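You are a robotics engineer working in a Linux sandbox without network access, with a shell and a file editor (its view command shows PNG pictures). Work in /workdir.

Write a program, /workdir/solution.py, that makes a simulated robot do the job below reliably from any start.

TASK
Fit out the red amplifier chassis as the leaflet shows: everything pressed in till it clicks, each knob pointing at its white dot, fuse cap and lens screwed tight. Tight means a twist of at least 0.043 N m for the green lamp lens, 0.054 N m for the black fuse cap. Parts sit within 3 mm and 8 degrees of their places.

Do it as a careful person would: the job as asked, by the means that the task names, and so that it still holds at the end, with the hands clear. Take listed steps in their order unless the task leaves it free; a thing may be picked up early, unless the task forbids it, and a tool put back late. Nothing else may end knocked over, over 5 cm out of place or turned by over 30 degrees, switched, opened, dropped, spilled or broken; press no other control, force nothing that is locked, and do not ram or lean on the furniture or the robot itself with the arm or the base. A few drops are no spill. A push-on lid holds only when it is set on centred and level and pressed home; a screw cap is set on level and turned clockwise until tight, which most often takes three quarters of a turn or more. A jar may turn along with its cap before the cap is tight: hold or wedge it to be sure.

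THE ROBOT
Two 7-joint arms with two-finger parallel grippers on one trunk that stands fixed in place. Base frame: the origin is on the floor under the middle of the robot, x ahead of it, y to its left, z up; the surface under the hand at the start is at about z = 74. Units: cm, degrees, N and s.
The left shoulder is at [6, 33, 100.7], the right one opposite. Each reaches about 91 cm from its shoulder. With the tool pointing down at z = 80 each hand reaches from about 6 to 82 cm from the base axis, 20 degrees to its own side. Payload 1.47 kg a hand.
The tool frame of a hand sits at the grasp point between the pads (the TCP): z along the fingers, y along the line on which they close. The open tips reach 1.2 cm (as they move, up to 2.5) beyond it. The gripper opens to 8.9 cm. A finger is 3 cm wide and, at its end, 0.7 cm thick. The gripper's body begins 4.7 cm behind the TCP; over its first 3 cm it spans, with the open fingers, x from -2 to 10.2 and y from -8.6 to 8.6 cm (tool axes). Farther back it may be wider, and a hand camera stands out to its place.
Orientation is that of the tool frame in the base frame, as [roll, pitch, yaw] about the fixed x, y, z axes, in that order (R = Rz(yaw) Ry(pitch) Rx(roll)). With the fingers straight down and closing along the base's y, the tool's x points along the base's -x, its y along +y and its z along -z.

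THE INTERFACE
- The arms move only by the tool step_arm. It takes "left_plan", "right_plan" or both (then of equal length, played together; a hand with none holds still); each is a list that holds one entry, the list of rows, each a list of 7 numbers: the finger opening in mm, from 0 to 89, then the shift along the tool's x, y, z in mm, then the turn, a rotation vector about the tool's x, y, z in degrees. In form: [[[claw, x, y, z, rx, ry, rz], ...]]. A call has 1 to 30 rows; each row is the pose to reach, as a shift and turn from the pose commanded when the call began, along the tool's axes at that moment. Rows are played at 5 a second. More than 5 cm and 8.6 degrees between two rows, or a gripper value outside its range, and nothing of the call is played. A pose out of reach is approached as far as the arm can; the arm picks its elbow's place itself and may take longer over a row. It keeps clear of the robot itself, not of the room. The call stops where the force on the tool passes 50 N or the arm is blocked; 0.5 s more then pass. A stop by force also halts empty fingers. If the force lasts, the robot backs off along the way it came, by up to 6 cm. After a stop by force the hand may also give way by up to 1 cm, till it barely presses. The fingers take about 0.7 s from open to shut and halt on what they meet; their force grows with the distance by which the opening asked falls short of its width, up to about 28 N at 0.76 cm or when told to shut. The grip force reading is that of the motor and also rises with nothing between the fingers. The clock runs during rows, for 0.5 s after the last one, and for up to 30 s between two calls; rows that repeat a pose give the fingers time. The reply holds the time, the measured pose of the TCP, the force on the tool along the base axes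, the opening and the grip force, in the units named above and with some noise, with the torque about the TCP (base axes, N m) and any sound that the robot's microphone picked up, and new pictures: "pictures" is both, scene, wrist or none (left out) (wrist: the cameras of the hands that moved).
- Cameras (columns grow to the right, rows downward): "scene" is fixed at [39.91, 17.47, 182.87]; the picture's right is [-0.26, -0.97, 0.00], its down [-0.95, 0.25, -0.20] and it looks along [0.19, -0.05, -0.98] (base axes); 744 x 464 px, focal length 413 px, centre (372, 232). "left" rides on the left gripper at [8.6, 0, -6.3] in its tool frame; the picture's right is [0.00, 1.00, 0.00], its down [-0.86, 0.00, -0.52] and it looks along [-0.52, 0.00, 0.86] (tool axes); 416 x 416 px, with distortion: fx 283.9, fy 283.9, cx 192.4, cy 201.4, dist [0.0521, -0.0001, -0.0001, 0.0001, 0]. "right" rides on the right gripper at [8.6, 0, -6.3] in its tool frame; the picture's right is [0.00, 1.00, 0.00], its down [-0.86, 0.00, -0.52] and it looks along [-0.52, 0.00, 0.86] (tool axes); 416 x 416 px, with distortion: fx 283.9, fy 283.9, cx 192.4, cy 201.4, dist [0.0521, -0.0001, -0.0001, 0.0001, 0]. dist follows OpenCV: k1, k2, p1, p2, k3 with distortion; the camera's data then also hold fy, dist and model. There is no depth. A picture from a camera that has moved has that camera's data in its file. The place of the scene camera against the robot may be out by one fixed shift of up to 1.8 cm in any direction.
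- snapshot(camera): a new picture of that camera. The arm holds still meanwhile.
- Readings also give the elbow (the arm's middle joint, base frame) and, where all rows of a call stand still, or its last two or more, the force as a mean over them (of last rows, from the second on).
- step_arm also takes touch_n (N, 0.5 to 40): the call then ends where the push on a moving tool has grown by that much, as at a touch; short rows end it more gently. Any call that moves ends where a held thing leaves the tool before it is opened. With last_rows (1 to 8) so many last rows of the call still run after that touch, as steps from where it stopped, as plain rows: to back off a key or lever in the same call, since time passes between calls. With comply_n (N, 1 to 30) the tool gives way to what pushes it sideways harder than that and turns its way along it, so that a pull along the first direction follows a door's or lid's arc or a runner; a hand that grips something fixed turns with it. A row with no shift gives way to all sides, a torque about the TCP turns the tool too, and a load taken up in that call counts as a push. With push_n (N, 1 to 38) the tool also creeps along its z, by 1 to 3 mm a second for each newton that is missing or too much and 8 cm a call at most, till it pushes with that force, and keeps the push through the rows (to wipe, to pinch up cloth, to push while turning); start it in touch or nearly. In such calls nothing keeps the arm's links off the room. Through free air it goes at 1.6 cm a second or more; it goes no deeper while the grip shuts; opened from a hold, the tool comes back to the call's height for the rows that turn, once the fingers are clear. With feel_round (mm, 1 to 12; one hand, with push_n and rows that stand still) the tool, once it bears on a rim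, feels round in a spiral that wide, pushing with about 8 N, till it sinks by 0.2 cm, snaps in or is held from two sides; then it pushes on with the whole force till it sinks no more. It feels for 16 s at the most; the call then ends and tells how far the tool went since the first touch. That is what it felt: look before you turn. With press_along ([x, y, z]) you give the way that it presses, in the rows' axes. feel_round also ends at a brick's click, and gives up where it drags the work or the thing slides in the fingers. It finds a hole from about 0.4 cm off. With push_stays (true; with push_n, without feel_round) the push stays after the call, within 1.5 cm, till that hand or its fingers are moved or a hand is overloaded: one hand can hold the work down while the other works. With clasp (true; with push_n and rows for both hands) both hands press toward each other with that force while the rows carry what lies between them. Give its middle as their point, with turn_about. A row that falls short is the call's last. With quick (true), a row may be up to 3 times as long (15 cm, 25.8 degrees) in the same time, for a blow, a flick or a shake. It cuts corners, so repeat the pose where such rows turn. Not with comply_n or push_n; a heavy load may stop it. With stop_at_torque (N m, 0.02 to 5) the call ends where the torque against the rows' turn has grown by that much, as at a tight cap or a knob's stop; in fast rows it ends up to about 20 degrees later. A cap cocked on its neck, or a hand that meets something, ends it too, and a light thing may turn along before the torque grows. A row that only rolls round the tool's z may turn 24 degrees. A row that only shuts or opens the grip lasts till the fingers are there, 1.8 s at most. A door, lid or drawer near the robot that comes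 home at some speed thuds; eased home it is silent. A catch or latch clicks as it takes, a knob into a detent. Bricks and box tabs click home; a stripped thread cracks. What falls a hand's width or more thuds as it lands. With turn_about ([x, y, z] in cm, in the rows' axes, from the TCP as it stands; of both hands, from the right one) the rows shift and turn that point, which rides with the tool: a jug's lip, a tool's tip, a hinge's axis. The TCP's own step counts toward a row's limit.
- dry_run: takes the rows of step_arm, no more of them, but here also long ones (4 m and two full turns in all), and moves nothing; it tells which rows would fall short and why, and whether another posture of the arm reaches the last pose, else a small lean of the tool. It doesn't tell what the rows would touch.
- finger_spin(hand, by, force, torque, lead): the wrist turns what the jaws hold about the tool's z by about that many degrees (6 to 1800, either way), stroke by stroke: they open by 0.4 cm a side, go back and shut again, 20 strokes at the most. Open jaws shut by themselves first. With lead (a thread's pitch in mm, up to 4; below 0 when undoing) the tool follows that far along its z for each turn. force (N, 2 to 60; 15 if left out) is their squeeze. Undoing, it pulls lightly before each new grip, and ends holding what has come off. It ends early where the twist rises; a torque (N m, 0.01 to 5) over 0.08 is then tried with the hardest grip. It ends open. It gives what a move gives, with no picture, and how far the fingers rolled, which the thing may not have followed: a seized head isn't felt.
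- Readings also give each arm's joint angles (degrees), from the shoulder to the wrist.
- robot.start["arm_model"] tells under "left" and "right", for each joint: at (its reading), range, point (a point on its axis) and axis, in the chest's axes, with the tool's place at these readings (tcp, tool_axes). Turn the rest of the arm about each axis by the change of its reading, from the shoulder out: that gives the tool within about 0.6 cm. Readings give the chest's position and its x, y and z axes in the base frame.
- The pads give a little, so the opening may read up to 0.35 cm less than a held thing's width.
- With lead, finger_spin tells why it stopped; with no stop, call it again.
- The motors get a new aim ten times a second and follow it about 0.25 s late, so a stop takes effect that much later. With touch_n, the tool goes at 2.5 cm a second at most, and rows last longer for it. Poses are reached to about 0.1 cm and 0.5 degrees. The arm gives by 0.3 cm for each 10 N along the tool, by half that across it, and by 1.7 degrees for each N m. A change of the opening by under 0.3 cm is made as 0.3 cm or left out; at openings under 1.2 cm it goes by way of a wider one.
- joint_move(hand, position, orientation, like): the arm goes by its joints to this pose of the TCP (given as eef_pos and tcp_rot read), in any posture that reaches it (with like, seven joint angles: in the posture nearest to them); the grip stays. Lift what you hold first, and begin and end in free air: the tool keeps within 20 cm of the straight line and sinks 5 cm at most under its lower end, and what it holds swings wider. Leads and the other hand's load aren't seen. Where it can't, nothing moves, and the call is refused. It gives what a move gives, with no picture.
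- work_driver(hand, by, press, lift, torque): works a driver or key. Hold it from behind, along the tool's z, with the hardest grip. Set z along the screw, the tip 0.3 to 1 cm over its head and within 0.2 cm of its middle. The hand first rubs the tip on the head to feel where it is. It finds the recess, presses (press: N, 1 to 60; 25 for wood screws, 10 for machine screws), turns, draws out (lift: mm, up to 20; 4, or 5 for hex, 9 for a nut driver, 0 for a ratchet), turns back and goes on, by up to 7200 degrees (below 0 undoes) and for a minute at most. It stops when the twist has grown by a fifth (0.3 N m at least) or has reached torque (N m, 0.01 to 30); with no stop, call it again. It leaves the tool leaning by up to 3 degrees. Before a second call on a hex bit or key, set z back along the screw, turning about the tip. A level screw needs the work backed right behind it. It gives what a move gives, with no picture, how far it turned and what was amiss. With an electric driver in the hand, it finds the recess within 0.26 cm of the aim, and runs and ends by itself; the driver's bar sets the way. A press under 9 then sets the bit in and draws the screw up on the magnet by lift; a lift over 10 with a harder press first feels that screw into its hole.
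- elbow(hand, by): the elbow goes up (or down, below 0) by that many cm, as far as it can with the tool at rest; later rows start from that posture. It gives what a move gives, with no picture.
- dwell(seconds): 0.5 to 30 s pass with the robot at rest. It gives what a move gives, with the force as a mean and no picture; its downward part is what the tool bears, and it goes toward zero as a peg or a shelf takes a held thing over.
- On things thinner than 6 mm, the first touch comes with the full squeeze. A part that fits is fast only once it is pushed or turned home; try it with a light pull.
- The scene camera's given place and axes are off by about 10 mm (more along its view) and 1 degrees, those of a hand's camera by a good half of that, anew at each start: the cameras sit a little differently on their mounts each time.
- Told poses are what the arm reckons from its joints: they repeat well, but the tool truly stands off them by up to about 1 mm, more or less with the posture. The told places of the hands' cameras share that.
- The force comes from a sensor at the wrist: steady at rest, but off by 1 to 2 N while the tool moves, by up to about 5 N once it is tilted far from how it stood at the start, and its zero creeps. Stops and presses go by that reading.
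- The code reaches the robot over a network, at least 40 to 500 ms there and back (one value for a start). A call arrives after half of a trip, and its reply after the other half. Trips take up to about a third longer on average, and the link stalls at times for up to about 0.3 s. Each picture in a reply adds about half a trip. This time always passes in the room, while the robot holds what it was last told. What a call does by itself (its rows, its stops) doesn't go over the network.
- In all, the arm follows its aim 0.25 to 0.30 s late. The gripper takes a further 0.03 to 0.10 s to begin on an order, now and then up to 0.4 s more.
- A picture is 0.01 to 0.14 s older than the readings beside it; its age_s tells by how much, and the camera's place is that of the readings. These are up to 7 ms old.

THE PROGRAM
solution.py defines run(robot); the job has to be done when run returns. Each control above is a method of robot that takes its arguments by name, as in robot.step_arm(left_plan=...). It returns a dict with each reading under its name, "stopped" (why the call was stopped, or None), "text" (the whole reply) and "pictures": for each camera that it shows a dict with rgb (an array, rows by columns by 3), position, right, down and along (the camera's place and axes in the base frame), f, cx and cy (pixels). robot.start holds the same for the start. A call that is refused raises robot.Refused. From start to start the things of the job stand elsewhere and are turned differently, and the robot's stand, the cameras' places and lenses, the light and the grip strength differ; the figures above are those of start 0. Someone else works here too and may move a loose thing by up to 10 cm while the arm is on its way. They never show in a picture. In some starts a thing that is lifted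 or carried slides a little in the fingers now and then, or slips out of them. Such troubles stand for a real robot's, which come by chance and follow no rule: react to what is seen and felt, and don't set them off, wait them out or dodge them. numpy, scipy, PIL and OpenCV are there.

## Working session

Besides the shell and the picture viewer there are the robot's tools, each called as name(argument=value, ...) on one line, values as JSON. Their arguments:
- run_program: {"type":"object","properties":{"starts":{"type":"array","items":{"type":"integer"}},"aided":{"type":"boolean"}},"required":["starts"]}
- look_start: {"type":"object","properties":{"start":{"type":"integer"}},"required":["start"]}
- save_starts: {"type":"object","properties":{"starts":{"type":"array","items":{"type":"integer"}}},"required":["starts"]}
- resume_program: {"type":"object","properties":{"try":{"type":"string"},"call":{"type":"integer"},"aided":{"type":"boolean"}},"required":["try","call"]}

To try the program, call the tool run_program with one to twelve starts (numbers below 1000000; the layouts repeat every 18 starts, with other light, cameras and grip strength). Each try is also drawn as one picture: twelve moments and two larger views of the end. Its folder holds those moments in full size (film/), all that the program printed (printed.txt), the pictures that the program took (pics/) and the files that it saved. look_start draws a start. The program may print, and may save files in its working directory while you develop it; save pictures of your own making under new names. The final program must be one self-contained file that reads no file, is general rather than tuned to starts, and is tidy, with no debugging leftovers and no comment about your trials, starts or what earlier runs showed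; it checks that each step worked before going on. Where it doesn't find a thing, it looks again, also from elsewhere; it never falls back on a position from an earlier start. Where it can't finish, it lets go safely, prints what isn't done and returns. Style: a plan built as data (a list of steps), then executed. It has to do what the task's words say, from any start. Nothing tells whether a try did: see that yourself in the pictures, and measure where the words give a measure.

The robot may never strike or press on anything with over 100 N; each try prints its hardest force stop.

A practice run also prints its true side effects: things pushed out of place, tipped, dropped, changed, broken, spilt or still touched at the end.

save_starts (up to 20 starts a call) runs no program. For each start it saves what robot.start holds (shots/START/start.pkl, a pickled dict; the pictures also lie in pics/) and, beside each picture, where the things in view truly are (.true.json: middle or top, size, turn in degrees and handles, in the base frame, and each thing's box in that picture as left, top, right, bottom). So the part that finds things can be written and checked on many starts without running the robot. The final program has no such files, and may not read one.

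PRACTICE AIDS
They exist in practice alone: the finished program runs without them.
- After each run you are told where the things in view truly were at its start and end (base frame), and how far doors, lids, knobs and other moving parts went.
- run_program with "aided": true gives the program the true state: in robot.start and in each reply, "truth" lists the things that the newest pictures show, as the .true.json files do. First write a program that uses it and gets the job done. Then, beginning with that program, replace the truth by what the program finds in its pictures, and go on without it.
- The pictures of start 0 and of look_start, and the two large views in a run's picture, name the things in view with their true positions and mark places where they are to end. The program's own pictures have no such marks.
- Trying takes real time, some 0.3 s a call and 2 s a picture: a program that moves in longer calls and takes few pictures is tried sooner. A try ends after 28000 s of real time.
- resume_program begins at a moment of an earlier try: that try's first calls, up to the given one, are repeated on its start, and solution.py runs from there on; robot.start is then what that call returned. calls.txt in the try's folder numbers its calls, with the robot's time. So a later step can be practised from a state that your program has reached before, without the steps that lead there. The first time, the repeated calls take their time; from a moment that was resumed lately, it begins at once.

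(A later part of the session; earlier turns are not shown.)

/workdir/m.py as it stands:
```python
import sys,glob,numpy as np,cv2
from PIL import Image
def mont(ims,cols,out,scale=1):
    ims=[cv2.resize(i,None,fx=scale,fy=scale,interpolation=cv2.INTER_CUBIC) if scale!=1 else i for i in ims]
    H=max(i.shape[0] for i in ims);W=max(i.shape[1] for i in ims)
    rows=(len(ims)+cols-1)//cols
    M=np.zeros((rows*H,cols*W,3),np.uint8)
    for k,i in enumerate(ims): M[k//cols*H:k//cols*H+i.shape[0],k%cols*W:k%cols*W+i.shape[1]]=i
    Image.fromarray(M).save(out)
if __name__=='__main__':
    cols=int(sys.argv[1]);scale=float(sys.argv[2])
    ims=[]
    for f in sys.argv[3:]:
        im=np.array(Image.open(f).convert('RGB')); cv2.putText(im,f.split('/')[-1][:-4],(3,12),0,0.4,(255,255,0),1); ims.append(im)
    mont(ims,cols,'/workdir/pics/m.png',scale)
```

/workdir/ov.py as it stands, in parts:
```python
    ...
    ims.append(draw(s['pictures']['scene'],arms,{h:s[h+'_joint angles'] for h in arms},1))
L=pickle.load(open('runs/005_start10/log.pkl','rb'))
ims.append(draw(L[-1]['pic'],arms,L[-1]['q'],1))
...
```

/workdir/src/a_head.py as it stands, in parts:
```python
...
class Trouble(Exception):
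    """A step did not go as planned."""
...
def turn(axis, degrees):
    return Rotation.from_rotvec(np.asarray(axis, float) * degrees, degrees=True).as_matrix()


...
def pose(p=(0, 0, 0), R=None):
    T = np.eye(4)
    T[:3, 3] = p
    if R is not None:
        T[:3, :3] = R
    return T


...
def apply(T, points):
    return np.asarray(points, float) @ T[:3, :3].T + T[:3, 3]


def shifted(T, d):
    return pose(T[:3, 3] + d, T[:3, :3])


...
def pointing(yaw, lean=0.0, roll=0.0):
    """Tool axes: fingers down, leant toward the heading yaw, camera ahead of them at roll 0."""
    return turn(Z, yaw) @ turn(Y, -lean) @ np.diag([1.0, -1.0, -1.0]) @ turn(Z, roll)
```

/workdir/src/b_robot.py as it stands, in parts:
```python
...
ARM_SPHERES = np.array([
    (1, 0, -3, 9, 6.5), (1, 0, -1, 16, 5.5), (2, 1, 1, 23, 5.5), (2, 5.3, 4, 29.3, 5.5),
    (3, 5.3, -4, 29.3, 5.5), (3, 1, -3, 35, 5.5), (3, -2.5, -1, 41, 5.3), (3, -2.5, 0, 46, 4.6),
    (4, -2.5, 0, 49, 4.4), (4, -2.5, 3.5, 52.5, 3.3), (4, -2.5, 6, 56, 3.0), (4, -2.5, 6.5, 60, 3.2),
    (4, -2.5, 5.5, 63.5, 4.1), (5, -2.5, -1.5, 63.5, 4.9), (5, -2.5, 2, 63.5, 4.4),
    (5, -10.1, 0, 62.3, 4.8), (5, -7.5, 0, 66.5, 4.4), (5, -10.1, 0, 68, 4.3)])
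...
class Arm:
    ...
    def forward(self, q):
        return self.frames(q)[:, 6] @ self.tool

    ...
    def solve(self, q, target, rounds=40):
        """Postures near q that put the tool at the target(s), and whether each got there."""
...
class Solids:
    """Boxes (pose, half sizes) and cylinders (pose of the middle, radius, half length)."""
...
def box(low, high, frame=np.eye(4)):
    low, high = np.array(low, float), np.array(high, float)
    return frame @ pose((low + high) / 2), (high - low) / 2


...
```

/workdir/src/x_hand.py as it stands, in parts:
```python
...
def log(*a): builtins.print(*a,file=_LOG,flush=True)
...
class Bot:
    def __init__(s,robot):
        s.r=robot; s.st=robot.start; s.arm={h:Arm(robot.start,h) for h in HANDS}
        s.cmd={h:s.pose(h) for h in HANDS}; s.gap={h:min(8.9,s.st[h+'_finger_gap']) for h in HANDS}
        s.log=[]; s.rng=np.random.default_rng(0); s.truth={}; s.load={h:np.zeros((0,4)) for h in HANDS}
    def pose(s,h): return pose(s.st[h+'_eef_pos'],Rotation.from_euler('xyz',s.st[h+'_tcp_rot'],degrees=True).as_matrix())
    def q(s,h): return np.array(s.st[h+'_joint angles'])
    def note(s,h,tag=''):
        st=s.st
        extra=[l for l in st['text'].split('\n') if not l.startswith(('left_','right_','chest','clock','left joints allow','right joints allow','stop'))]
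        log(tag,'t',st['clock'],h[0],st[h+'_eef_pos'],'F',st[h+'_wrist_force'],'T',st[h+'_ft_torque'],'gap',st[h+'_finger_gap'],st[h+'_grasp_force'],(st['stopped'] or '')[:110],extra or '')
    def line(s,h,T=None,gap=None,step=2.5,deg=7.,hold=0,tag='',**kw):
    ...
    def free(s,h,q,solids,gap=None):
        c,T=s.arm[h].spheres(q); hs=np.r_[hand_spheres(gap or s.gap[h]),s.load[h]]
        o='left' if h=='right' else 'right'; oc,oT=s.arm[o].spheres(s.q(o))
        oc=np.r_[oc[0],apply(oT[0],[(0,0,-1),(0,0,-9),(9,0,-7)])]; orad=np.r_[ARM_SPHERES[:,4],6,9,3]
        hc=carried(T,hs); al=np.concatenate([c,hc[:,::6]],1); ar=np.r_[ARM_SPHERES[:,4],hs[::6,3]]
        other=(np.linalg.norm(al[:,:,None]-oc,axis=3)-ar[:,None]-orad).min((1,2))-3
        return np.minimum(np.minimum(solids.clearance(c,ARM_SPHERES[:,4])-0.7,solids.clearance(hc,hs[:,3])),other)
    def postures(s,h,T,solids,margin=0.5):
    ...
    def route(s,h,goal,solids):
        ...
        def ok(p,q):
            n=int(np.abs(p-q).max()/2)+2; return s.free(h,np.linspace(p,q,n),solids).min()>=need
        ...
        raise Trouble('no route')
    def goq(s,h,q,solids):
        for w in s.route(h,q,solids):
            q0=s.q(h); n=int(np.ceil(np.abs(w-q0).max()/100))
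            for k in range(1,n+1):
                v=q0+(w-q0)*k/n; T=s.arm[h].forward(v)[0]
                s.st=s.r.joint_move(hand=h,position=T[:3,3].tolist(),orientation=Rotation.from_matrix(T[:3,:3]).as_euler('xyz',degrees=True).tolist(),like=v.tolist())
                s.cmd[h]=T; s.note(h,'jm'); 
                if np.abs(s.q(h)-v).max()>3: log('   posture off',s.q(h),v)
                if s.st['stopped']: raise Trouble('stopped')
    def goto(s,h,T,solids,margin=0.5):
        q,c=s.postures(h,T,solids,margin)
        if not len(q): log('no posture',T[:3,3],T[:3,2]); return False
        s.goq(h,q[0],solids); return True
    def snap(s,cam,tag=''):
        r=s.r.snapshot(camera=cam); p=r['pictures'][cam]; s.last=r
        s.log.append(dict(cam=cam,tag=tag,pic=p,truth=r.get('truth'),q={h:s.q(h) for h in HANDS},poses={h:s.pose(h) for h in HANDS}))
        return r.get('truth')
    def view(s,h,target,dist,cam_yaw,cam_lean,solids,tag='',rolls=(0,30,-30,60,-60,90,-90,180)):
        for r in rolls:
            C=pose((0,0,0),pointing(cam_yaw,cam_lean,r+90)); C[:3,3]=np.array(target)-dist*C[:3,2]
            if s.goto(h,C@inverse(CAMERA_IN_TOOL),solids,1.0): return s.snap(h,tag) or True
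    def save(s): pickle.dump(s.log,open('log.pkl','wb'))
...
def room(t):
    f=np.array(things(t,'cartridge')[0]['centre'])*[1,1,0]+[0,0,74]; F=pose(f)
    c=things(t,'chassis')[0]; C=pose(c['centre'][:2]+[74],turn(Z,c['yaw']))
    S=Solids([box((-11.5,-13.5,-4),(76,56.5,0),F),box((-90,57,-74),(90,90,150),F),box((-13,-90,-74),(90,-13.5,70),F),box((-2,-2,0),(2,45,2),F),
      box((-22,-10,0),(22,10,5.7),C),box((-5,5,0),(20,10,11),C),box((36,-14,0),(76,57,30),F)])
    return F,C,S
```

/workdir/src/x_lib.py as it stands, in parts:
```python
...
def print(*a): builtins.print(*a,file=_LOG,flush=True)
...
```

```bash
cd /workdir; grep -v '^jm' runs/006_start0/log.txt | cut -c1-230 | tail -32; cat > lg.py <<'E'
import sys,pickle
from m import *
L=pickle.load(open(sys.argv[1]+'/log.pkl','rb')); cols=int(sys.argv[2]); sc=float(sys.argv[3])
idx=eval(sys.argv[4]) if len(sys.argv)>4 else range(len(L))
ims=[]
for i in idx:
    im=np.array(L[i]['pic']['rgb']); cv2.putText(im,f"{i} {L[i]['tag']}",(3,12),0,0.4,(255,255,0),1); ims.append(im)
mont(ims,cols,'/workdir/pics/m.png',sc); print(len(L))
E
python3 lg.py runs/006_start0 2 2 '[0,3,5,6]'
```

```text
no posture [46.38 -2.54 76.05] [ 0.9  -0.42 -0.12]
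no posture [50.64  1.2  77.28] [ 0.36 -0.89 -0.28]
no posture [46.07 -4.25 77.28] [ 0.94 -0.2  -0.28]
no posture [51.9   0.87 78.96] [ 0.21 -0.85 -0.49]
no posture [46.62 -5.43 78.96] [ 0.87 -0.06 -0.49]
no posture [51.07 -3.8  82.33] [ 0.31 -0.26 -0.91]
no posture [46.37 19.23 77.02] [ 0.94 -0.34  0.02]
no posture [47.33 21.07 77.5 ] [ 0.82 -0.57 -0.04]
no posture [45.92 17.21 77.5 ] [ 1.   -0.09 -0.04]
no posture [48.55 22.22 78.8 ] [ 0.67 -0.72 -0.2 ]
no posture [46.12 15.54 78.8 ] [ 0.97  0.12 -0.2 ]
no posture [49.7  22.39 80.58] [ 0.52 -0.74 -0.43]
no posture [46.89 14.67 80.58] [ 0.87  0.23 -0.43]
no posture [50.23 17.83 84.14] [ 0.45 -0.17 -0.88]
 t 42.1 l [50.0, 40.01, 99.98] F [-1.0, 0.6, 0.4] T [-0.1, -0.11, -0.09] gap 0.0 22.4  
wall! t 45.7 l [49.98, 46.28, 99.98] F [-1.3, -0.5, 0.7] T [-0.12, -0.13, -0.1] gap 0.0 22.5 stopped in row 4 (left hand): the force on the tool changed by as much as was asked; the commanded pose now li 
[49.99 49.12 99.55] [49.98 46.28 99.98]
 t 47.2 l [49.99, 38.27, 99.99] F [-1.3, 0.6, 0.5] T [-0.11, -0.13, -0.12] gap 0.0 22.5  
   posture off [ 14.8  35.1   9.4  89.4 100.7 -18.1 -84.9] [ 18.23  34.93   4.91  89.4  102.98 -16.58 -85.23]
cab! t 58.2 l [62.08, -21.16, 90.04] F [0.5, 0.8, 0.4] T [-0.03, 0.07, -0.07] gap 0.0 22.5 stopped in row 6 (left hand): the force on the tool changed by as much as was asked; the commanded pose now li 
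[ 62.08 -24.03  90.12]
 t 60.5 l [61.99, -11.28, 90.0] F [0.4, 0.2, 0.2] T [-0.01, 0.07, -0.05] gap 0.0 22.8  
cab! t 67.7 l [49.96, -21.18, 99.94] F [0.4, 1.0, 0.4] T [-0.05, 0.05, -0.04] gap 0.0 23.2 stopped in row 6 (left hand): the force on the tool changed by as much as was asked; the commanded pose now li 
[ 49.96 -24.05 100.01]
 t 69.5 l [49.98, -11.15, 99.9] F [0.4, 0.2, -0.1] T [-0.06, 0.05, -0.04] gap 0.0 22.5  
cab! t 76.8 l [59.96, -21.2, 119.95] F [-0.2, 1.3, 0.2] T [-0.01, 0.07, -0.06] gap 0.0 22.4 stopped in row 6 (left hand): the force on the tool changed by as much as was asked; the commanded pose now li 
[ 59.96 -24.07 120.02]
 t 78.7 l [60.0, -11.25, 119.94] F [0.5, 0.2, 0.3] T [0.0, 0.07, -0.07] gap 0.0 23.1  
 t 80.8 l [60.01, -11.26, 119.91] F [0.6, 0.1, 0.2] T [-0.01, 0.07, -0.07] gap 8.88 0.0  
no posture [48.   12.39 98.97] [ 0.   -0.9   0.44]
no posture [50.05 12.34 99.52] [-0.26 -0.89  0.37]
   posture off [  63.9   23.1  -49.   162.3  131.2  113.3 -167.2] [  67.44   24.13  -51.8   162.75  132.85  114.28 -165.85]
9
```

View /workdir/pics/m.png

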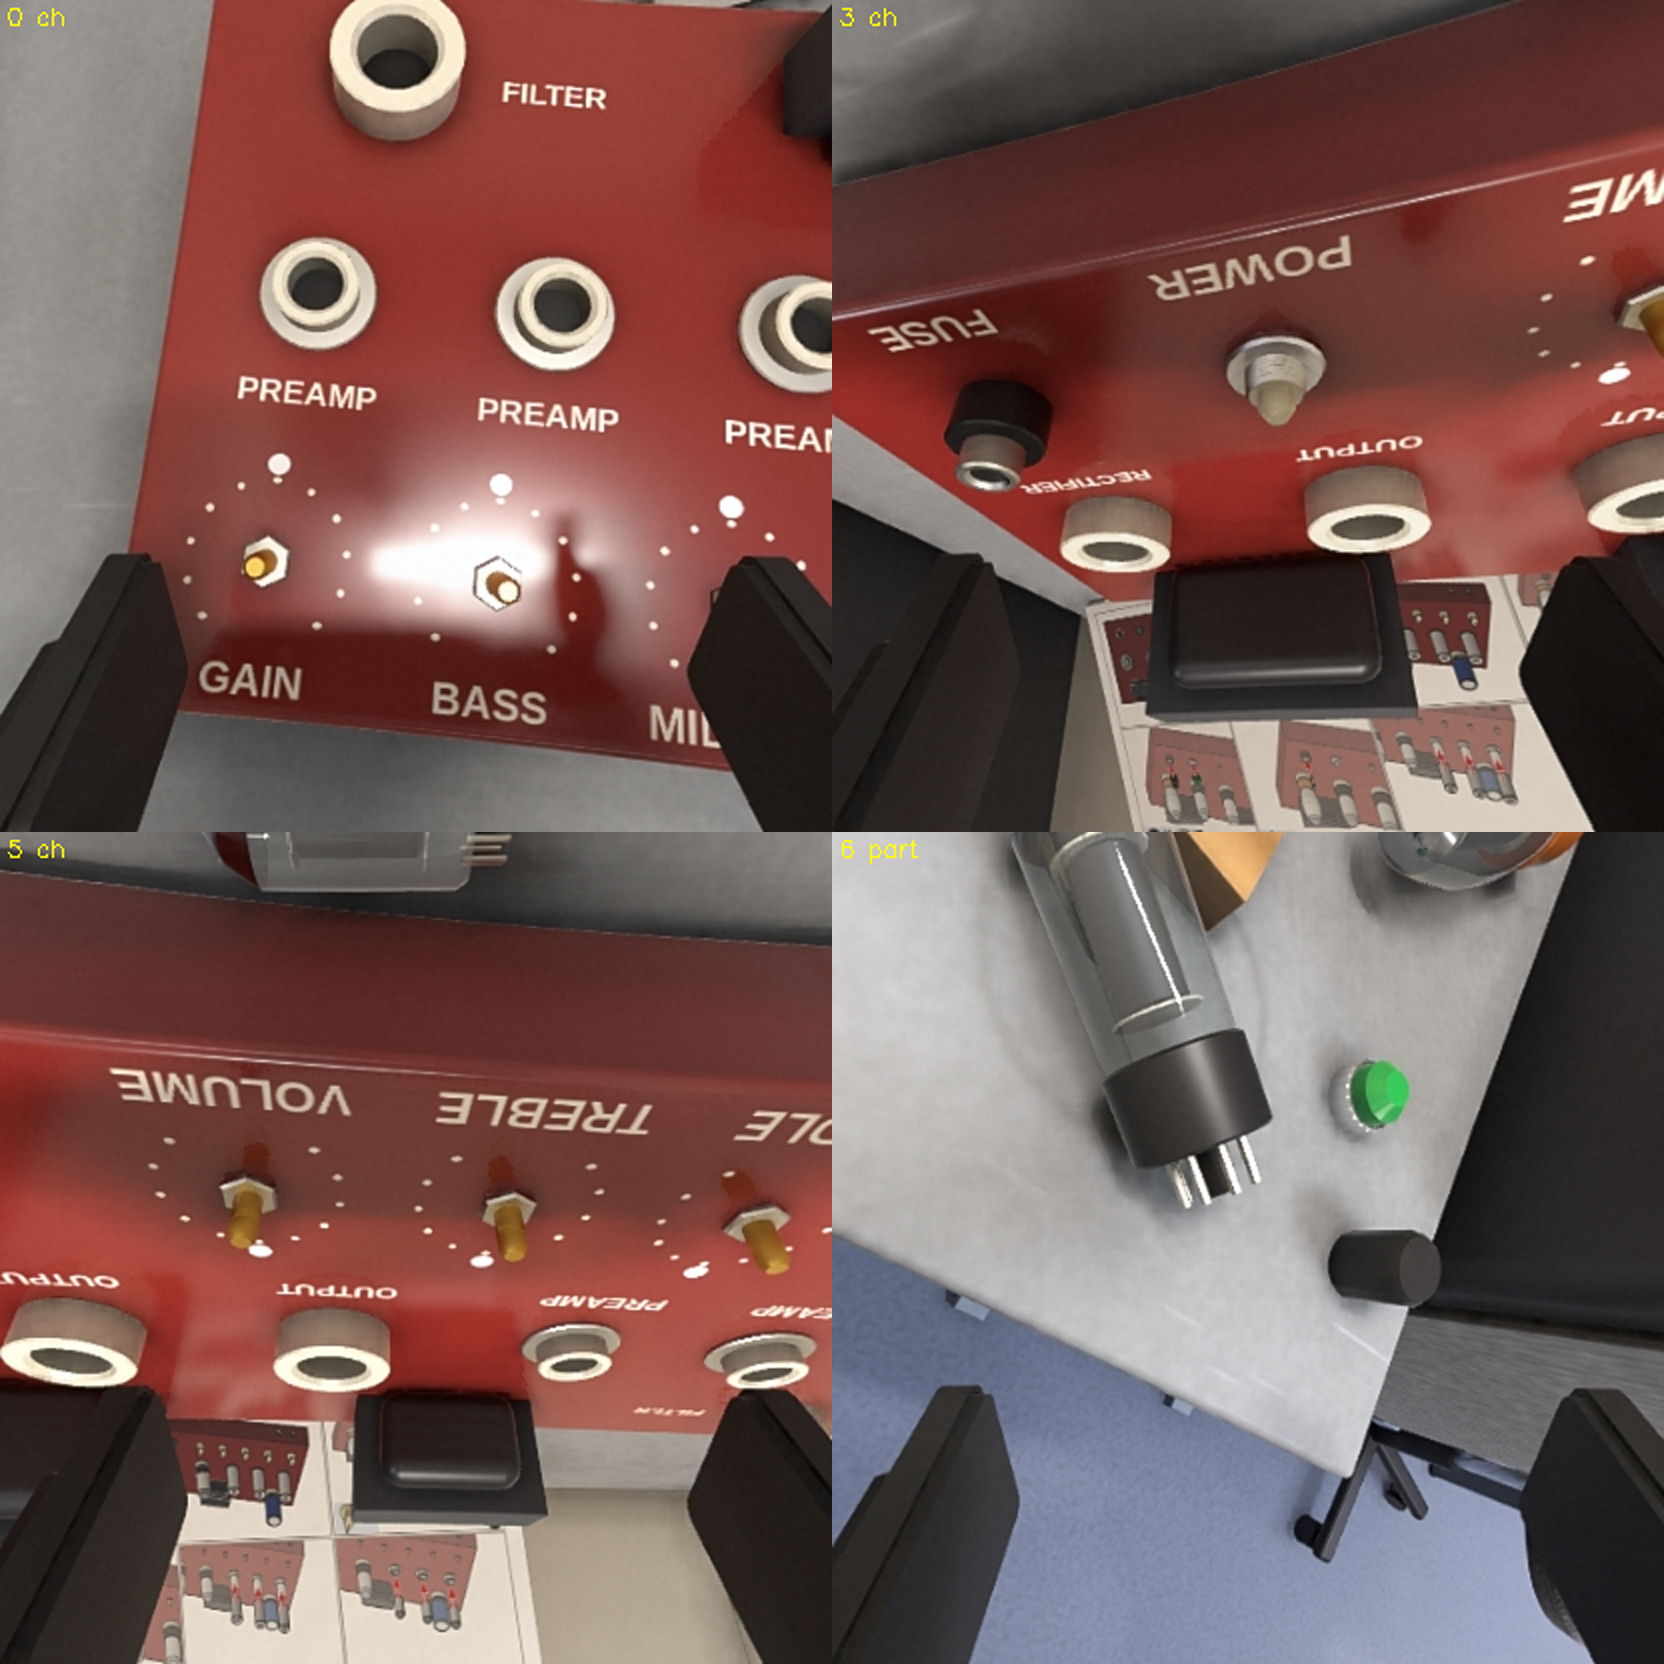

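```bash
cd /workdir; cat >> src/x_hand.py <<'E'
def truepose(x):
    R=turn(Z,x['yaw'])@turn(X,x['tilt']); return pose(x['centre'],R)
def partsol(t,skip=None):
    c=[]
    for x in t:
        if 'chassis' in x['name'] or x is skip: continue
        if 'knob' in x['name']: c.append((pose(x['centre']),1.8,1.0))
        else: c.append((truepose(x),x['size'][0]/2,x['size'][2]/2))
    return Solids((),c)
E
cat > src/e3.py <<'E'
def run(robot):
  b=Bot(robot); t=robot.start['truth']; F,C,S0=room(t); f=F[:3,3]
  S=S0+partsol(t)+Solids([box((-11.5,-13.5,0),(14,56.5,3),F)])
  try:
    b.goto('right',pose((25,-25,108),pointing(30,0,0)),S)
    b.goto('left',pose((45,25,105),pointing(0,20,0)),S)
    for x,y,d,yaw,lean,r in ((-15,0,21,0,10,0),(-5,0,21,0,10,30),(5,0,21,-20,15,-30),(15,0,21,-20,20,0),(14,-2,21,-40,35,60),(5,-2,21,-20,40,180),(-5,-2,21,-30,35,-70),(-14,0,22,10,40,180),(0,0,34,0,15,0),(-8,2,24,-50,25,0),(12,5,24,-30,30,0)):
        b.view('left',apply(C,(x,y,4.5)),d,yaw,lean,S,'ch',rolls=(r,r+30,r-30,r+60,r-60))
    for p,yaw,lean,d in (((45,24,75),0,0,17),((45.5,12,75),0,0,17),((47,42,75),20,10,17),((47,-9,75),-60,5,18),((60,-15,75),-40,15,19),((43,-15,75),-60,40,17),((52.5,-5,76),-40,45,20),((52.5,17,78),-20,45,21),((45,10,75),0,45,17),((44,24,75),-90,45,17),((52.5,20,75),0,0,40)):
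        b.view('left',p,d,yaw,lean,S,'part')
    b.snap('scene')
    # rack: push its left end
    b.line('left',gap=0,hold=3)
    b.goto('left',pose((57.5,33,84),pointing(0,0,0)),S0)
    b.line('left',pose((57.5,33,77.2),pointing(0,0,0)),step=1.5)
    b.line('left',shifted(b.cmd['left'],(-2.6,0,0)),touch_n=20,tag='rack',step=0.3);b.snap('left')
    b.line('left',shifted(b.cmd['left'],(1,0,0)));b.line('left',shifted(b.cmd['left'],(0,0,15)))
    # chassis: push its front
    p=apply(C,(-8,-13.5,3.6));R=pointing(-5,0,0)
    b.goto('left',pose(p+[0,0,10],R),S0); b.line('left',pose(p,R),step=1.5)
    b.line('left',shifted(b.cmd['left'],C[:3,1]*4),touch_n=35,tag='chassis',step=0.3)
    for k in range(3): b.line('left',shifted(b.cmd['left'],C[:3,1]*1.5),touch_n=35,tag='chassis',step=0.3)
    b.line('left',shifted(b.cmd['left'],-C[:3,1]*2));b.line('left',shifted(b.cmd['left'],(0,0,20)))
  finally: b.save()
E
cat src/a_head.py src/b_robot.py src/x_hand.py src/e3.py > solution.py
```

```text
(no output)
```

run_program(starts=[0], aided=true)

```text
start 0: the program crashed; ended at 83 s after 52 calls; force stops 0; side effects: none; picture: runs/007_start0/film.png
truly, at the start (base frame, cm): red amplifier chassis middle [75.2, 15.8, 79.5], turned -95.0 degrees; white cartridge fuse middle [52.5, -8.0, 75.6], turned -90.0 degrees; small preamp valve middle [63.6, 14.8, 75.0], turned -90.0 degrees; silver shielding can middle [50.0, 42.4, 75.3], turned 128.0 degrees; small preamp valve middle [44.4, 27.0, 75.0], turned -178.0 degrees; silver shielding can middle [42.4, 21.0, 75.3], turned -83.0 degrees; small preamp valve middle [45.4, 44.9, 75.0], turned -167.0 degrees; silver shielding can middle [57.3, 39.9, 75.3], turned 111.0 degrees; black-based output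 valve middle [52.5, 17.0, 78.8], turned -90.0 degrees; black-based output valve middle [46.9, -8.9, 75.5], turned 138.0 degrees; tan-based rectifier valve middle [60.1, -15.1, 75.8], turned -113.0 degrees; blue filter capacitor middle [52.5, -2.8, 78.1], turned -90.0 degrees; cream pointer knob middle [46.8, 22.5, 75.0], turned -161.0 degrees; cream pointer knob middle [45.8, 14.8, 75.0], turned -97.0 degrees; cream pointer knob middle [45.0, 10.2, 75.0], turned -77.0 degrees; cream pointer knob middle [45.1, 5.4, 75.0], turned -72.0 degrees
truly, at the end (base frame, cm): red amplifier chassis middle [75.2, 15.8, 79.5], turned -95.0 degrees; white cartridge fuse middle [52.5, -8.0, 75.6], turned -90.0 degrees; small preamp valve middle [63.6, 14.8, 75.0], turned -90.0 degrees; silver shielding can middle [50.0, 42.4, 75.3], turned 128.0 degrees; small preamp valve middle [44.4, 27.0, 75.0], turned -178.0 degrees; silver shielding can middle [42.4, 21.0, 75.3], turned -83.0 degrees; small preamp valve middle [45.4, 44.9, 75.0], turned -167.0 degrees; silver shielding can middle [57.3, 39.9, 75.3], turned 111.0 degrees; black-based output valve middle [52.5, 17.0, 78.8], turned -90.0 degrees; black-based output valve middle [46.9, -8.9, 75.5], turned 138.0 degrees; tan-based rectifier valve middle [60.1, -15.1, 75.8], turned -113.0 degrees; blue filter capacitor middle [52.5, -2.8, 78.1], turned -90.0 degrees; cream pointer knob middle [46.8, 22.5, 75.0], turned -161.0 degrees; cream pointer knob middle [45.8, 14.8, 75.0], turned -97.0 degrees; cream pointer knob middle [45.0, 10.2, 75.0], turned -77.0 degrees; cream pointer knob middle [45.1, 5.4, 75.0], turned -72.0 degrees
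Traceback (most recent call last):
  File "solution.py", line 384, in run
    b.view('left',p,d,yaw,lean,S,'part')
    ~~~~~~^^^^^^^^^^^^^^^^^^^^^^^^^^^^^^
  File "solution.py", line 357, in view
    if s.goto(h,C@inverse(CAMERA_IN_TOOL),solids,1.0): return s.snap(h,tag) or True
       ~~~~~~^^^^^^^^^^^^^^^^^^^^^^^^^^^^^^^^^^^^^^^^
  File "solution.py", line 349, in goto
    s.goq(h,q[0],solids); return True
    ~~~~~^^^^^^^^^^^^^^^
  File "solution.py", line 342, in goq
    s.st=s.r.joint_move(hand=h,position=T[:3,3].tolist(),orientation=Rotation.from_matrix(T[:3,:3]).as_euler('xyz',degrees=True).tolist(),like=v.tolist())
         ~~~~~~~~~~~~~~^^^^^^^^^^^^^^^^^^^^^^^^^^^^^^^^^^^^^^^^^^^^^^^^^^^^^^^^^^^^^^^^^^^^^^^^^^^^^^^^^^^^^^^^^^^^^^^^^^^^^^^^^^^^^^^^^^^^^^^^^^^^^^^^^^^
Refused: it found no way there; nothing moved
```

```bash
cd /workdir; tail -5 runs/007_start0/log.txt | cut -c1-200; python3 - <<'E'
import pickle,numpy as np
np.set_printoptions(precision=0,suppress=True,linewidth=170)
L=pickle.load(open('runs/007_start0/log.pkl','rb'))
for e in L: print(e['tag'],e['q']['left'],e['poses']['left'][:3,3])
E
python3 lg.py runs/007_start0 4 1 'range(11,len(L))'
```

```text
no posture [41.11 -7.62 78.2 ] [ 0.22 -0.9  -0.37]
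no posture [37.56 -9.68 78.2 ] [ 0.67 -0.64 -0.37]
no posture [42.99 -7.87 79.17] [-0.01 -0.87 -0.49]
jm t 80.9 l [42.61, -6.25, 102.16] F [0.0, 0.7, 0.1] T [0.01, 0.0, -0.08] gap 8.88 0.1  
jm t 82.5 l [36.82, -11.41, 79.15] F [0.6, 0.5, -0.8] T [-0.06, -0.02, -0.1] gap 8.88 0.1  
ch [  5.  23.  -4. 121.  -8.  -5.  10.] [71. 31. 89.]
ch [-18.  26.  29. 118.  15.   0. -42.] [70. 23. 89.]
ch [ 66.  37. -44. 116.  24.  -3.  24.] [68. 11. 88.]
ch [ 42.  32. -16. 118.   4. -20.   8.] [67.  3. 88.]
ch [ 14.  68. -31.  57. -87. -73.  31.] [68. 10. 86.]
ch [ 35.  37. -23.  82.  17.  55. 169.] [69. 12. 90.]
ch [ 41.  29. -18. 129.  44. -30.  30.] [65. 21. 87.]
ch [   8.   34.   -5.   82.    1.   55. -166.] [72. 29. 90.]
ch [ 19.   5.  -4. 121. -52.  13.  62.] [ 65.  16. 101.]
ch [  -2.   22.    2.  112.   98.   24. -104.] [70. 29. 90.]
ch [  8.  36.   7. 117. -21. -34.   6.] [70.  9. 89.]
part [ 30.  -4.   9. 166.  68. -20. -32.] [41. 24. 82.]
part [ 58.  12.  -2. 142. 106. -26. -56.] [41. 12. 82.]
part [ -7.   6.   8. 175.  22. -42.  -1.] [42. 40. 81.]
part [  3.  22.  34. 139. -24. -11.  -3.] [45. -5. 83.]
part [ 46.  35.  -5. 120.  -2. -20.   6.] [ 55. -11.  83.]
part [ 75.  43.   0. 133.  48. -58.  37.] [ 37. -11.  79.]
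17
```

View /workdir/pics/m.png

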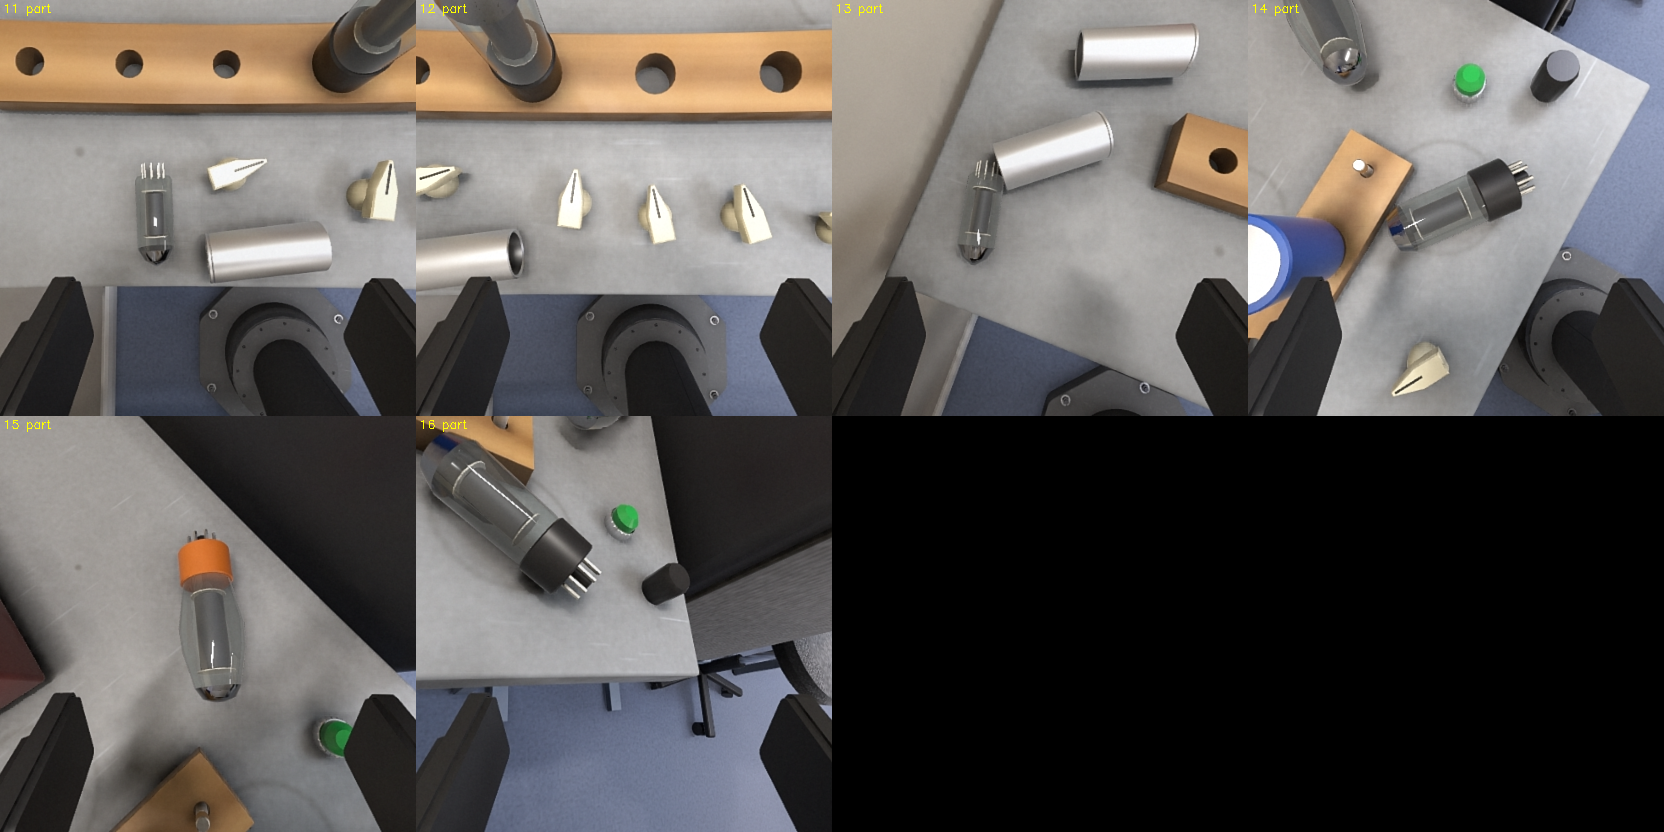

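```bash
cd /workdir; python3 - <<'E'
s=open('src/x_hand.py').read()
old=s[s.index("    def goq("):s.index("    def goto(")]
new='''    def legs(s,h,a,b):
        T=s.arm[h].forward(np.linspace(a,b,9))[:,:3,3]
        off=np.linalg.norm(T-np.linspace(T[0],T[-1],9),axis=1).max()
        if off<8 and T[:,2].min()>min(T[0,2],T[-1,2])-2 and np.abs(a-b).max()<100: return [b]
        return s.legs(h,a,(a+b)/2)+s.legs(h,(a+b)/2,b)
    def goq(s,h,q,solids):
        for w in s.route(h,q,solids):
            for v in s.legs(h,s.q(h),w):
                T=s.arm[h].forward(v)[0]
                try: s.st=s.r.joint_move(hand=h,position=T[:3,3].tolist(),orientation=Rotation.from_matrix(T[:3,:3]).as_euler('xyz',degrees=True).tolist(),like=v.tolist())
                except s.r.Refused as e:
                    log('REFUSED',e,s.q(h),v); raise
                s.cmd[h]=T; s.note(h,'jm'); 
                if np.abs(s.q(h)-v).max()>5: log('   posture off',s.q(h),v)
                if s.st['stopped']: raise Trouble('stopped')
'''
s=s.replace(old,new)
s=s.replace("        return np.minimum(np.minimum(solids","""        sc=np.concatenate([c[:,:9],np.broadcast_to(s.arm[h].shoulder+[[0,0,0],[0,0,-9],[0,0,-18]],(len(c),3,3))],1); sr=np.r_[ARM_SPHERES[:9,4],8,7,7]
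        own=(np.linalg.norm(np.concatenate([c[:,-4:],hc[:,-24:]],1)[:,:,None]-sc,axis=3)-np.r_[ARM_SPHERES[-4:,4],hs[-24:,3]][:,None]-sr)
        own[:,:4,7:9]=9
        other=np.minimum(other,own.min((1,2))-1)
        return np.minimum(np.minimum(solids""")
s=s.replace("box((36,-14,0),(76,57,30),F)])","box((36,-14,0),(76,57,30),F),box((-20,-48,60),(17,48,74))])")
open('src/x_hand.py','w').write(s)
s=open('src/e3.py').read()
a=s.index("    for x,y,d,yaw");e=s.index("    b.snap('scene')")
s=s[:a]+'''    for p,yaw,lean,d in (((52.5,-5,76),-40,35,20),((52.5,17,78),-20,35,21),((45,10,75),-70,35,17),((44,24,75),-90,35,17),((52.5,20,75),0,0,40)):
        b.view('left',p,d,yaw,lean,S,'part')
'''+s[e:]
open('src/e3.py','w').write(s)
E
cat src/a_head.py src/b_robot.py src/x_hand.py src/e3.py > solution.py
```

```text
(no output)
```

run_program(starts=[0], aided=true)

```text
start 0: the program crashed; ended at 0 s after 0 calls; force stops 0; side effects: none; picture: runs/008_start0/film.png
truly, at the start (base frame, cm): red amplifier chassis middle [75.2, 15.8, 79.5], turned -95.0 degrees; white cartridge fuse middle [52.5, -8.0, 75.6], turned -90.0 degrees; small preamp valve middle [63.6, 14.8, 75.0], turned -90.0 degrees; silver shielding can middle [50.0, 42.4, 75.3], turned 128.0 degrees; small preamp valve middle [44.4, 27.0, 75.0], turned -178.0 degrees; silver shielding can middle [42.4, 21.0, 75.3], turned -83.0 degrees; small preamp valve middle [45.4, 44.9, 75.0], turned -167.0 degrees; silver shielding can middle [57.3, 39.9, 75.3], turned 111.0 degrees; black-based output valve middle [52.5, 17.0, 78.8], turned -90.0 degrees; black-based output valve middle [46.9, -8.9, 75.5], turned 138.0 degrees; tan-based rectifier valve middle [60.1, -15.1, 75.8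], turned -113.0 degrees; blue filter capacitor middle [52.5, -2.8, 78.1], turned -90.0 degrees; cream pointer knob middle [46.8, 22.5, 75.0], turned -161.0 degrees; cream pointer knob middle [45.8, 14.8, 75.0], turned -97.0 degrees; cream pointer knob middle [45.0, 10.2, 75.0], turned -77.0 degrees; cream pointer knob middle [45.1, 5.4, 75.0], turned -72.0 degrees
truly, at the end (base frame, cm): red amplifier chassis middle [75.2, 15.8, 79.5], turned -95.0 degrees; white cartridge fuse middle [52.5, -8.0, 75.6], turned -90.0 degrees; small preamp valve middle [63.6, 14.8, 75.0], turned -90.0 degrees; silver shielding can middle [50.0, 42.4, 75.3], turned 128.0 degrees; small preamp valve middle [44.4, 27.0, 75.0], turned -178.0 degrees; silver shielding can middle [42.4, 21.0, 75.3], turned -83.0 degrees; small preamp valve middle [45.4, 44.9, 75.0], turned -167.0 degrees; silver shielding can middle [57.3, 39.9, 75.3], turned 111.0 degrees; black-based output valve middle [52.5, 17.0, 78.8], turned -90.0 degrees; black-based output valve middle [46.9, -8.9, 75.5], turned 138.0 degrees; tan-based rectifier valve middle [60.1, -15.1, 75.8], turned -113.0 degrees; blue filter capacitor middle [52.5, -2.8, 78.1], turned -90.0 degrees; cream pointer knob middle [46.8, 22.5, 75.0], turned -161.0 degrees; cream pointer knob middle [45.8, 14.8, 75.0], turned -97.0 degrees; cream pointer knob middle [45.0, 10.2, 75.0], turned -77.0 degrees; cream pointer knob middle [45.1, 5.4, 75.0], turned -72.0 degrees
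Traceback (most recent call last):
  File "solution.py", line 389, in run
    b.goto('right',pose((25,-25,108),pointing(30,0,0)),S)
    ~~~~~~^^^^^^^^^^^^^^^^^^^^^^^^^^^^^^^^^^^^^^^^^^^^^^^
  File "solution.py", line 357, in goto
    q,c=s.postures(h,T,solids,margin)
        ~~~~~~~~~~^^^^^^^^^^^^^^^^^^^
  File "solution.py", line 313, in postures
    c=s.free(h,q,solids); q,c=q[c>margin],c[c>margin]
  File "solution.py", line 306, in free
    own=(np.linalg.norm(np.concatenate([c[:,-4:],hc[:,-24:]],1)[:,:,None]-sc,axis=3)-np.r_[ARM_SPHERES[-4:,4],hs[-24:,3]][:,None]-sr)
                        ~~~~~~~~~~~~~~~~~~~~~~~~~~~~~~~~~~~~~~~~~~~~~~~~~^~~
ValueError: operands could not be broadcast together with shapes (22,28,1,3) (22,12,3)
```

```bash
cd /workdir; sed -i 's/\[:,:,None\]-sc,axis=3)/[:,:,None]-sc[:,None],axis=3)/' src/x_hand.py; cat > mock.py <<'E'
import sys,os,pickle,json,numpy as np
from scipy.spatial.transform import Rotation
def truth(i):
    T={}
    for c in ('scene',):
        for t in json.load(open(f'/workdir/shots/{i}/pics/000_{c}.true.json'))['things']: T[(t['name'],tuple(t['centre']))]=t
    return list(T.values())
class Mock:
    class Refused(Exception): pass
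    def __init__(s,G,i):
        s.G=G; s.start=pickle.load(open(f'/workdir/shots/{i}/start.pkl','rb')); s.start['truth']=truth(i)
        s.arm={h:G['Arm'](s.start,h) for h in('left','right')}; s.q={h:np.array(s.start[h+'_joint angles']) for h in s.arm}; s.gap={h:8.88 for h in s.arm}; s.n=0
    def rep(s):
        r=dict(s.start); r['text']=''; s.n+=1
        for h in s.arm:
            T=s.arm[h].forward(s.q[h])[0]; r[h+'_eef_pos']=T[:3,3].round(2).tolist(); r[h+'_tcp_rot']=Rotation.from_matrix(T[:3,:3]).as_euler('xyz',degrees=True).tolist(); r[h+'_joint angles']=s.q[h].tolist(); r[h+'_finger_gap']=s.gap[h]
        return r
    def step_arm(s,**kw):
        for h in s.arm:
            if h+'_plan' in kw:
                T=s.arm[h].forward(s.q[h])[0]; rows=kw[h+'_plan'][0]; assert len(rows)<=30
                for r in rows:
                    s.gap[h]=r[0]/10; q,ok=s.arm[h].solve(s.q[h],T@s.G['pose'](np.array(r[1:4])/10,s.G['turn'](r[4:7],1))); s.q[h]=q[0]
                    if not ok[0]: print('mock: row short')
        return s.rep()
    def joint_move(s,hand,position,orientation,like=None): s.q[hand]=np.array(like); return s.rep()
    def snapshot(s,camera): return s.rep()
    def dwell(s,seconds): return s.rep()
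    def finger_spin(s,**kw): return s.rep()
if __name__=='__main__':
    os.makedirs('/tmp/mock',exist_ok=True); os.chdir('/tmp/mock'); G={}
    exec(compile(open('/workdir/solution.py').read(),'/workdir/solution.py','exec'),G)
    m=Mock(G,int(sys.argv[1])); G['run'](m); print('mock ok',m.n)
E
cat src/a_head.py src/b_robot.py src/x_hand.py src/e3.py > solution.py; time python3 mock.py 0; grep -c 'no post' /tmp/mock/log.txt; tail -22 /tmp/mock/log.txt | cut -c1-80
```

```text
mock ok 36
14
no posture [41.95 31.02 78.83] [ 0.26 -0.86 -0.44]
no posture [47.56 29.79 79.69] [-0.45 -0.7  -0.55]
no posture [40.44 29.79 79.69] [ 0.45 -0.7  -0.55]
no posture [48.11 28.11 80.87] [-0.52 -0.49 -0.7 ]
no posture [39.89 28.11 80.87] [ 0.52 -0.49 -0.7 ]
jm t 0.0 l [42.23, -3.74, 107.97] F [0.0, 0.0, 0.0] T [0.0, 0.0, 0.0] gap 8.88 0
jm t 0.0 l [44.0, 24.74, 83.22] F [0.0, 0.0, 0.0] T [0.0, 0.0, 0.0] gap 8.88 0.2
jm t 0.0 l [48.39, 20.0, 105.16] F [0.0, 0.0, 0.0] T [0.0, 0.0, 0.0] gap 8.88 0.
 t 0.0 l [48.39, 20.0, 105.16] F [0.0, 0.0, 0.0] T [0.0, 0.0, 0.0] gap 0.0 0.2  
jm t 0.0 l [57.5, 33.0, 84.0] F [0.0, 0.0, 0.0] T [0.0, 0.0, 0.0] gap 0.0 0.2  [
 t 0.0 l [57.5, 33.0, 77.2] F [0.0, 0.0, 0.0] T [0.0, 0.0, 0.0] gap 0.0 0.2  [''
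rack t 0.0 l [54.9, 33.0, 77.2] F [0.0, 0.0, 0.0] T [0.0, 0.0, 0.0] gap 0.0 0.2 
 t 0.0 l [55.9, 33.0, 77.2] F [0.0, 0.0, 0.0] T [0.0, 0.0, 0.0] gap 0.0 0.2  [''
 t 0.0 l [55.9, 33.0, 92.2] F [0.0, 0.0, 0.0] T [0.0, 0.0, 0.0] gap 0.0 0.2  [''
jm t 0.0 l [62.45, 24.95, 87.6] F [0.0, 0.0, 0.0] T [0.0, 0.0, 0.0] gap 0.0 0.2 
 t 0.0 l [62.45, 24.95, 77.6] F [0.0, 0.0, 0.0] T [0.0, 0.0, 0.0] gap 0.0 0.2  [
chassis t 0.0 l [66.43, 24.6, 77.6] F [0.0, 0.0, 0.0] T [0.0, 0.0, 0.0] gap 0.0 
chassis t 0.0 l [67.92, 24.47, 77.6] F [0.0, 0.0, 0.0] T [0.0, 0.0, 0.0] gap 0.0
chassis t 0.0 l [69.41, 24.34, 77.6] F [0.0, 0.0, 0.0] T [0.0, 0.0, 0.0] gap 0.0
chassis t 0.0 l [70.9, 24.21, 77.6] F [0.0, 0.0, 0.0] T [0.0, 0.0, 0.0] gap 0.0 
 t 0.0 l [68.91, 24.38, 77.6] F [0.0, 0.0, 0.0] T [0.0, 0.0, 0.0] gap 0.0 0.2  [
 t 0.0 l [68.91, 24.38, 97.6] F [0.0, 0.0, 0.0] T [0.0, 0.0, 0.0] gap 0.0 0.2  [
real	0m1.035s
user	0m1.085s
sys	0m0.085s
```

run_program(starts=[0], aided=true)

```text
start 0: the program ran to its end; ended at 62 s after 36 calls; force stops 0; side effects: none; picture: runs/009_start0/film.png
truly, at the start (base frame, cm): red amplifier chassis middle [75.2, 15.8, 79.5], turned -95.0 degrees; white cartridge fuse middle [52.5, -8.0, 75.6], turned -90.0 degrees; small preamp valve middle [63.6, 14.8, 75.0], turned -90.0 degrees; silver shielding can middle [50.0, 42.4, 75.3], turned 128.0 degrees; small preamp valve middle [44.4, 27.0, 75.0], turned -178.0 degrees; silver shielding can middle [42.4, 21.0, 75.3], turned -83.0 degrees; small preamp valve middle [45.4, 44.9, 75.0], turned -167.0 degrees; silver shielding can middle [57.3, 39.9, 75.3], turned 111.0 degrees; black-based output valve middle [52.5, 17.0, 78.8], turned -90.0 degrees; black-based output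 valve middle [46.9, -8.9, 75.5], turned 138.0 degrees; tan-based rectifier valve middle [60.1, -15.1, 75.8], turned -113.0 degrees; blue filter capacitor middle [52.5, -2.8, 78.1], turned -90.0 degrees; cream pointer knob middle [46.8, 22.5, 75.0], turned -161.0 degrees; cream pointer knob middle [45.8, 14.8, 75.0], turned -97.0 degrees; cream pointer knob middle [45.0, 10.2, 75.0], turned -77.0 degrees; cream pointer knob middle [45.1, 5.4, 75.0], turned -72.0 degrees
truly, at the end (base frame, cm): red amplifier chassis middle [75.2, 15.8, 79.5], turned -95.0 degrees; small preamp valve middle [63.6, 14.8, 75.0], turned -90.0 degrees; silver shielding can middle [50.0, 42.4, 75.3], turned 128.0 degrees; small preamp valve middle [44.4, 27.0, 75.0], turned -178.0 degrees; silver shielding can middle [42.4, 21.0, 75.3], turned -83.0 degrees; small preamp valve middle [45.4, 44.9, 75.0], turned -167.0 degrees; silver shielding can middle [57.3, 39.9, 75.3], turned 111.0 degrees; black-based output valve middle [52.5, 17.0, 78.8], turned -90.0 degrees; black-based output valve middle [46.9, -8.9, 75.5], turned 138.0 degrees; tan-based rectifier valve middle [60.1, -15.1, 75.8], turned -113.0 degrees; blue filter capacitor middle [52.5, -2.8, 78.1], turned -90.0 degrees; cream pointer knob middle [46.8, 22.5, 75.0], turned -161.0 degrees; cream pointer knob middle [45.8, 14.8, 75.0], turned -97.0 degrees; cream pointer knob middle [45.0, 10.2, 75.0], turned -77.0 degrees; cream pointer knob middle [45.1, 5.4, 75.0], turned -72.0 degrees; cream pointer knob middle [44.2, 0.1, 75.0], turned -30.0 degrees
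```

```bash
cd /workdir; tail -17 runs/009_start0/log.txt | cut -c1-200
```

```text
jm t 27.3 l [42.13, -3.83, 108.0] F [0.5, 0.9, -0.6] T [-0.1, 0.0, -0.12] gap 8.88 0.1  
jm t 29.2 l [43.91, 24.8, 83.18] F [0.4, 0.4, 0.4] T [-0.04, 0.07, -0.02] gap 8.88 0.0  
jm t 32.5 l [48.35, 19.98, 105.17] F [0.4, 0.4, -0.5] T [-0.02, 0.02, -0.03] gap 8.88 0.1  
 t 35.2 l [48.35, 19.98, 105.18] F [0.5, 0.4, -0.4] T [-0.03, 0.04, -0.04] gap 0.0 23.3  
jm t 37.8 l [57.48, 32.95, 84.01] F [0.1, 0.3, 0.3] T [-0.04, 0.02, 0.0] gap 0.0 22.5  
 t 39.5 l [57.48, 32.99, 77.24] F [0.2, 0.5, 0.0] T [-0.08, 0.02, 0.0] gap 0.0 22.5  
rack! t 42.2 l [55.99, 32.95, 77.37] F [1.9, 0.4, 0.3] T [-0.04, 0.0, -0.01] gap 0.0 22.5 stopped in row 9 (left hand): the force on the tool changed by as much as was asked; the commanded pose now li
 t 43.5 l [56.93, 32.94, 77.21] F [-0.3, 0.3, 0.1] T [-0.05, -0.04, 0.0] gap 0.0 22.9  
 t 46.2 l [57.21, 32.96, 92.14] F [-0.1, 0.4, -0.2] T [-0.07, 0.0, -0.01] gap 0.0 22.8  
jm t 47.6 l [62.49, 24.91, 87.54] F [0.4, 0.3, 0.3] T [-0.06, 0.07, -0.01] gap 0.0 22.3  
 t 49.7 l [62.43, 24.92, 77.51] F [-0.1, 0.2, -0.2] T [-0.03, 0.0, 0.0] gap 0.0 23.1  
chassis! t 53.0 l [64.41, 24.78, 77.53] F [-2.6, 0.9, 0.9] T [-0.08, 0.0, 0.0] gap 0.0 22.3 stopped in row 13 (left hand): the force on the tool changed by as much as was asked; the commanded pose now
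chassis! t 55.0 l [64.41, 24.77, 77.55] F [-2.7, 0.8, 0.8] T [-0.08, -0.03, 0.0] gap 0.0 21.8 stopped in row 6 (left hand): the force on the tool changed by as much as was asked; the commanded pose no
chassis! t 56.9 l [64.41, 24.77, 77.53] F [-5.3, 1.3, 3.0] T [-0.1, -0.11, 0.0] gap 0.0 21.8 stopped in row 5 (left hand): the force on the tool changed by as much as was asked; the commanded pose now
chassis! t 58.9 l [64.41, 24.76, 77.54] F [-4.4, 1.1, 1.7] T [-0.08, -0.07, 0.0] gap 0.0 22.1 stopped in row 6 (left hand): the force on the tool changed by as much as was asked; the commanded pose no
 t 59.8 l [62.46, 24.93, 77.55] F [-0.2, 0.3, 0.3] T [-0.05, -0.01, 0.0] gap 0.0 22.4  
 t 62.2 l [62.36, 24.91, 97.55] F [0.1, 0.6, 0.4] T [-0.1, 0.03, -0.01] gap 0.0 23.0  
```

```bash
cd /workdir; cat > src/e4.py <<'E'
def run(robot):
  b=Bot(robot); t=robot.start['truth']; F,C,S0=room(t); f=F[:3,3]
  try:
    b.goto('right',pose((25,-25,108),pointing(30,0,0)),S0)
    b.line('left',gap=0,hold=3)
    p=apply(C,(-20,-13.5,3.6));R=pointing(-5,0,0)
    b.goto('left',pose(p+[0,0,10],R),S0); b.line('left',pose(p,R),step=1.5)
    b.line('left',shifted(b.cmd['left'],C[:3,1]*4),touch_n=5,tag='chassis',step=0.3)
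    for k in range(10): 
        b.line('left',shifted(b.cmd['left'],C[:3,1]*0.15),tag='chassis',step=0.3,hold=3)
    b.line('left',shifted(b.cmd['left'],-C[:3,1]*2));b.line('left',shifted(b.cmd['left'],(0,0,20)))
  finally: b.save()
E
cat src/a_head.py src/b_robot.py src/x_hand.py src/e4.py > solution.py; python3 mock.py 0
```

```text
mock ok 21
```

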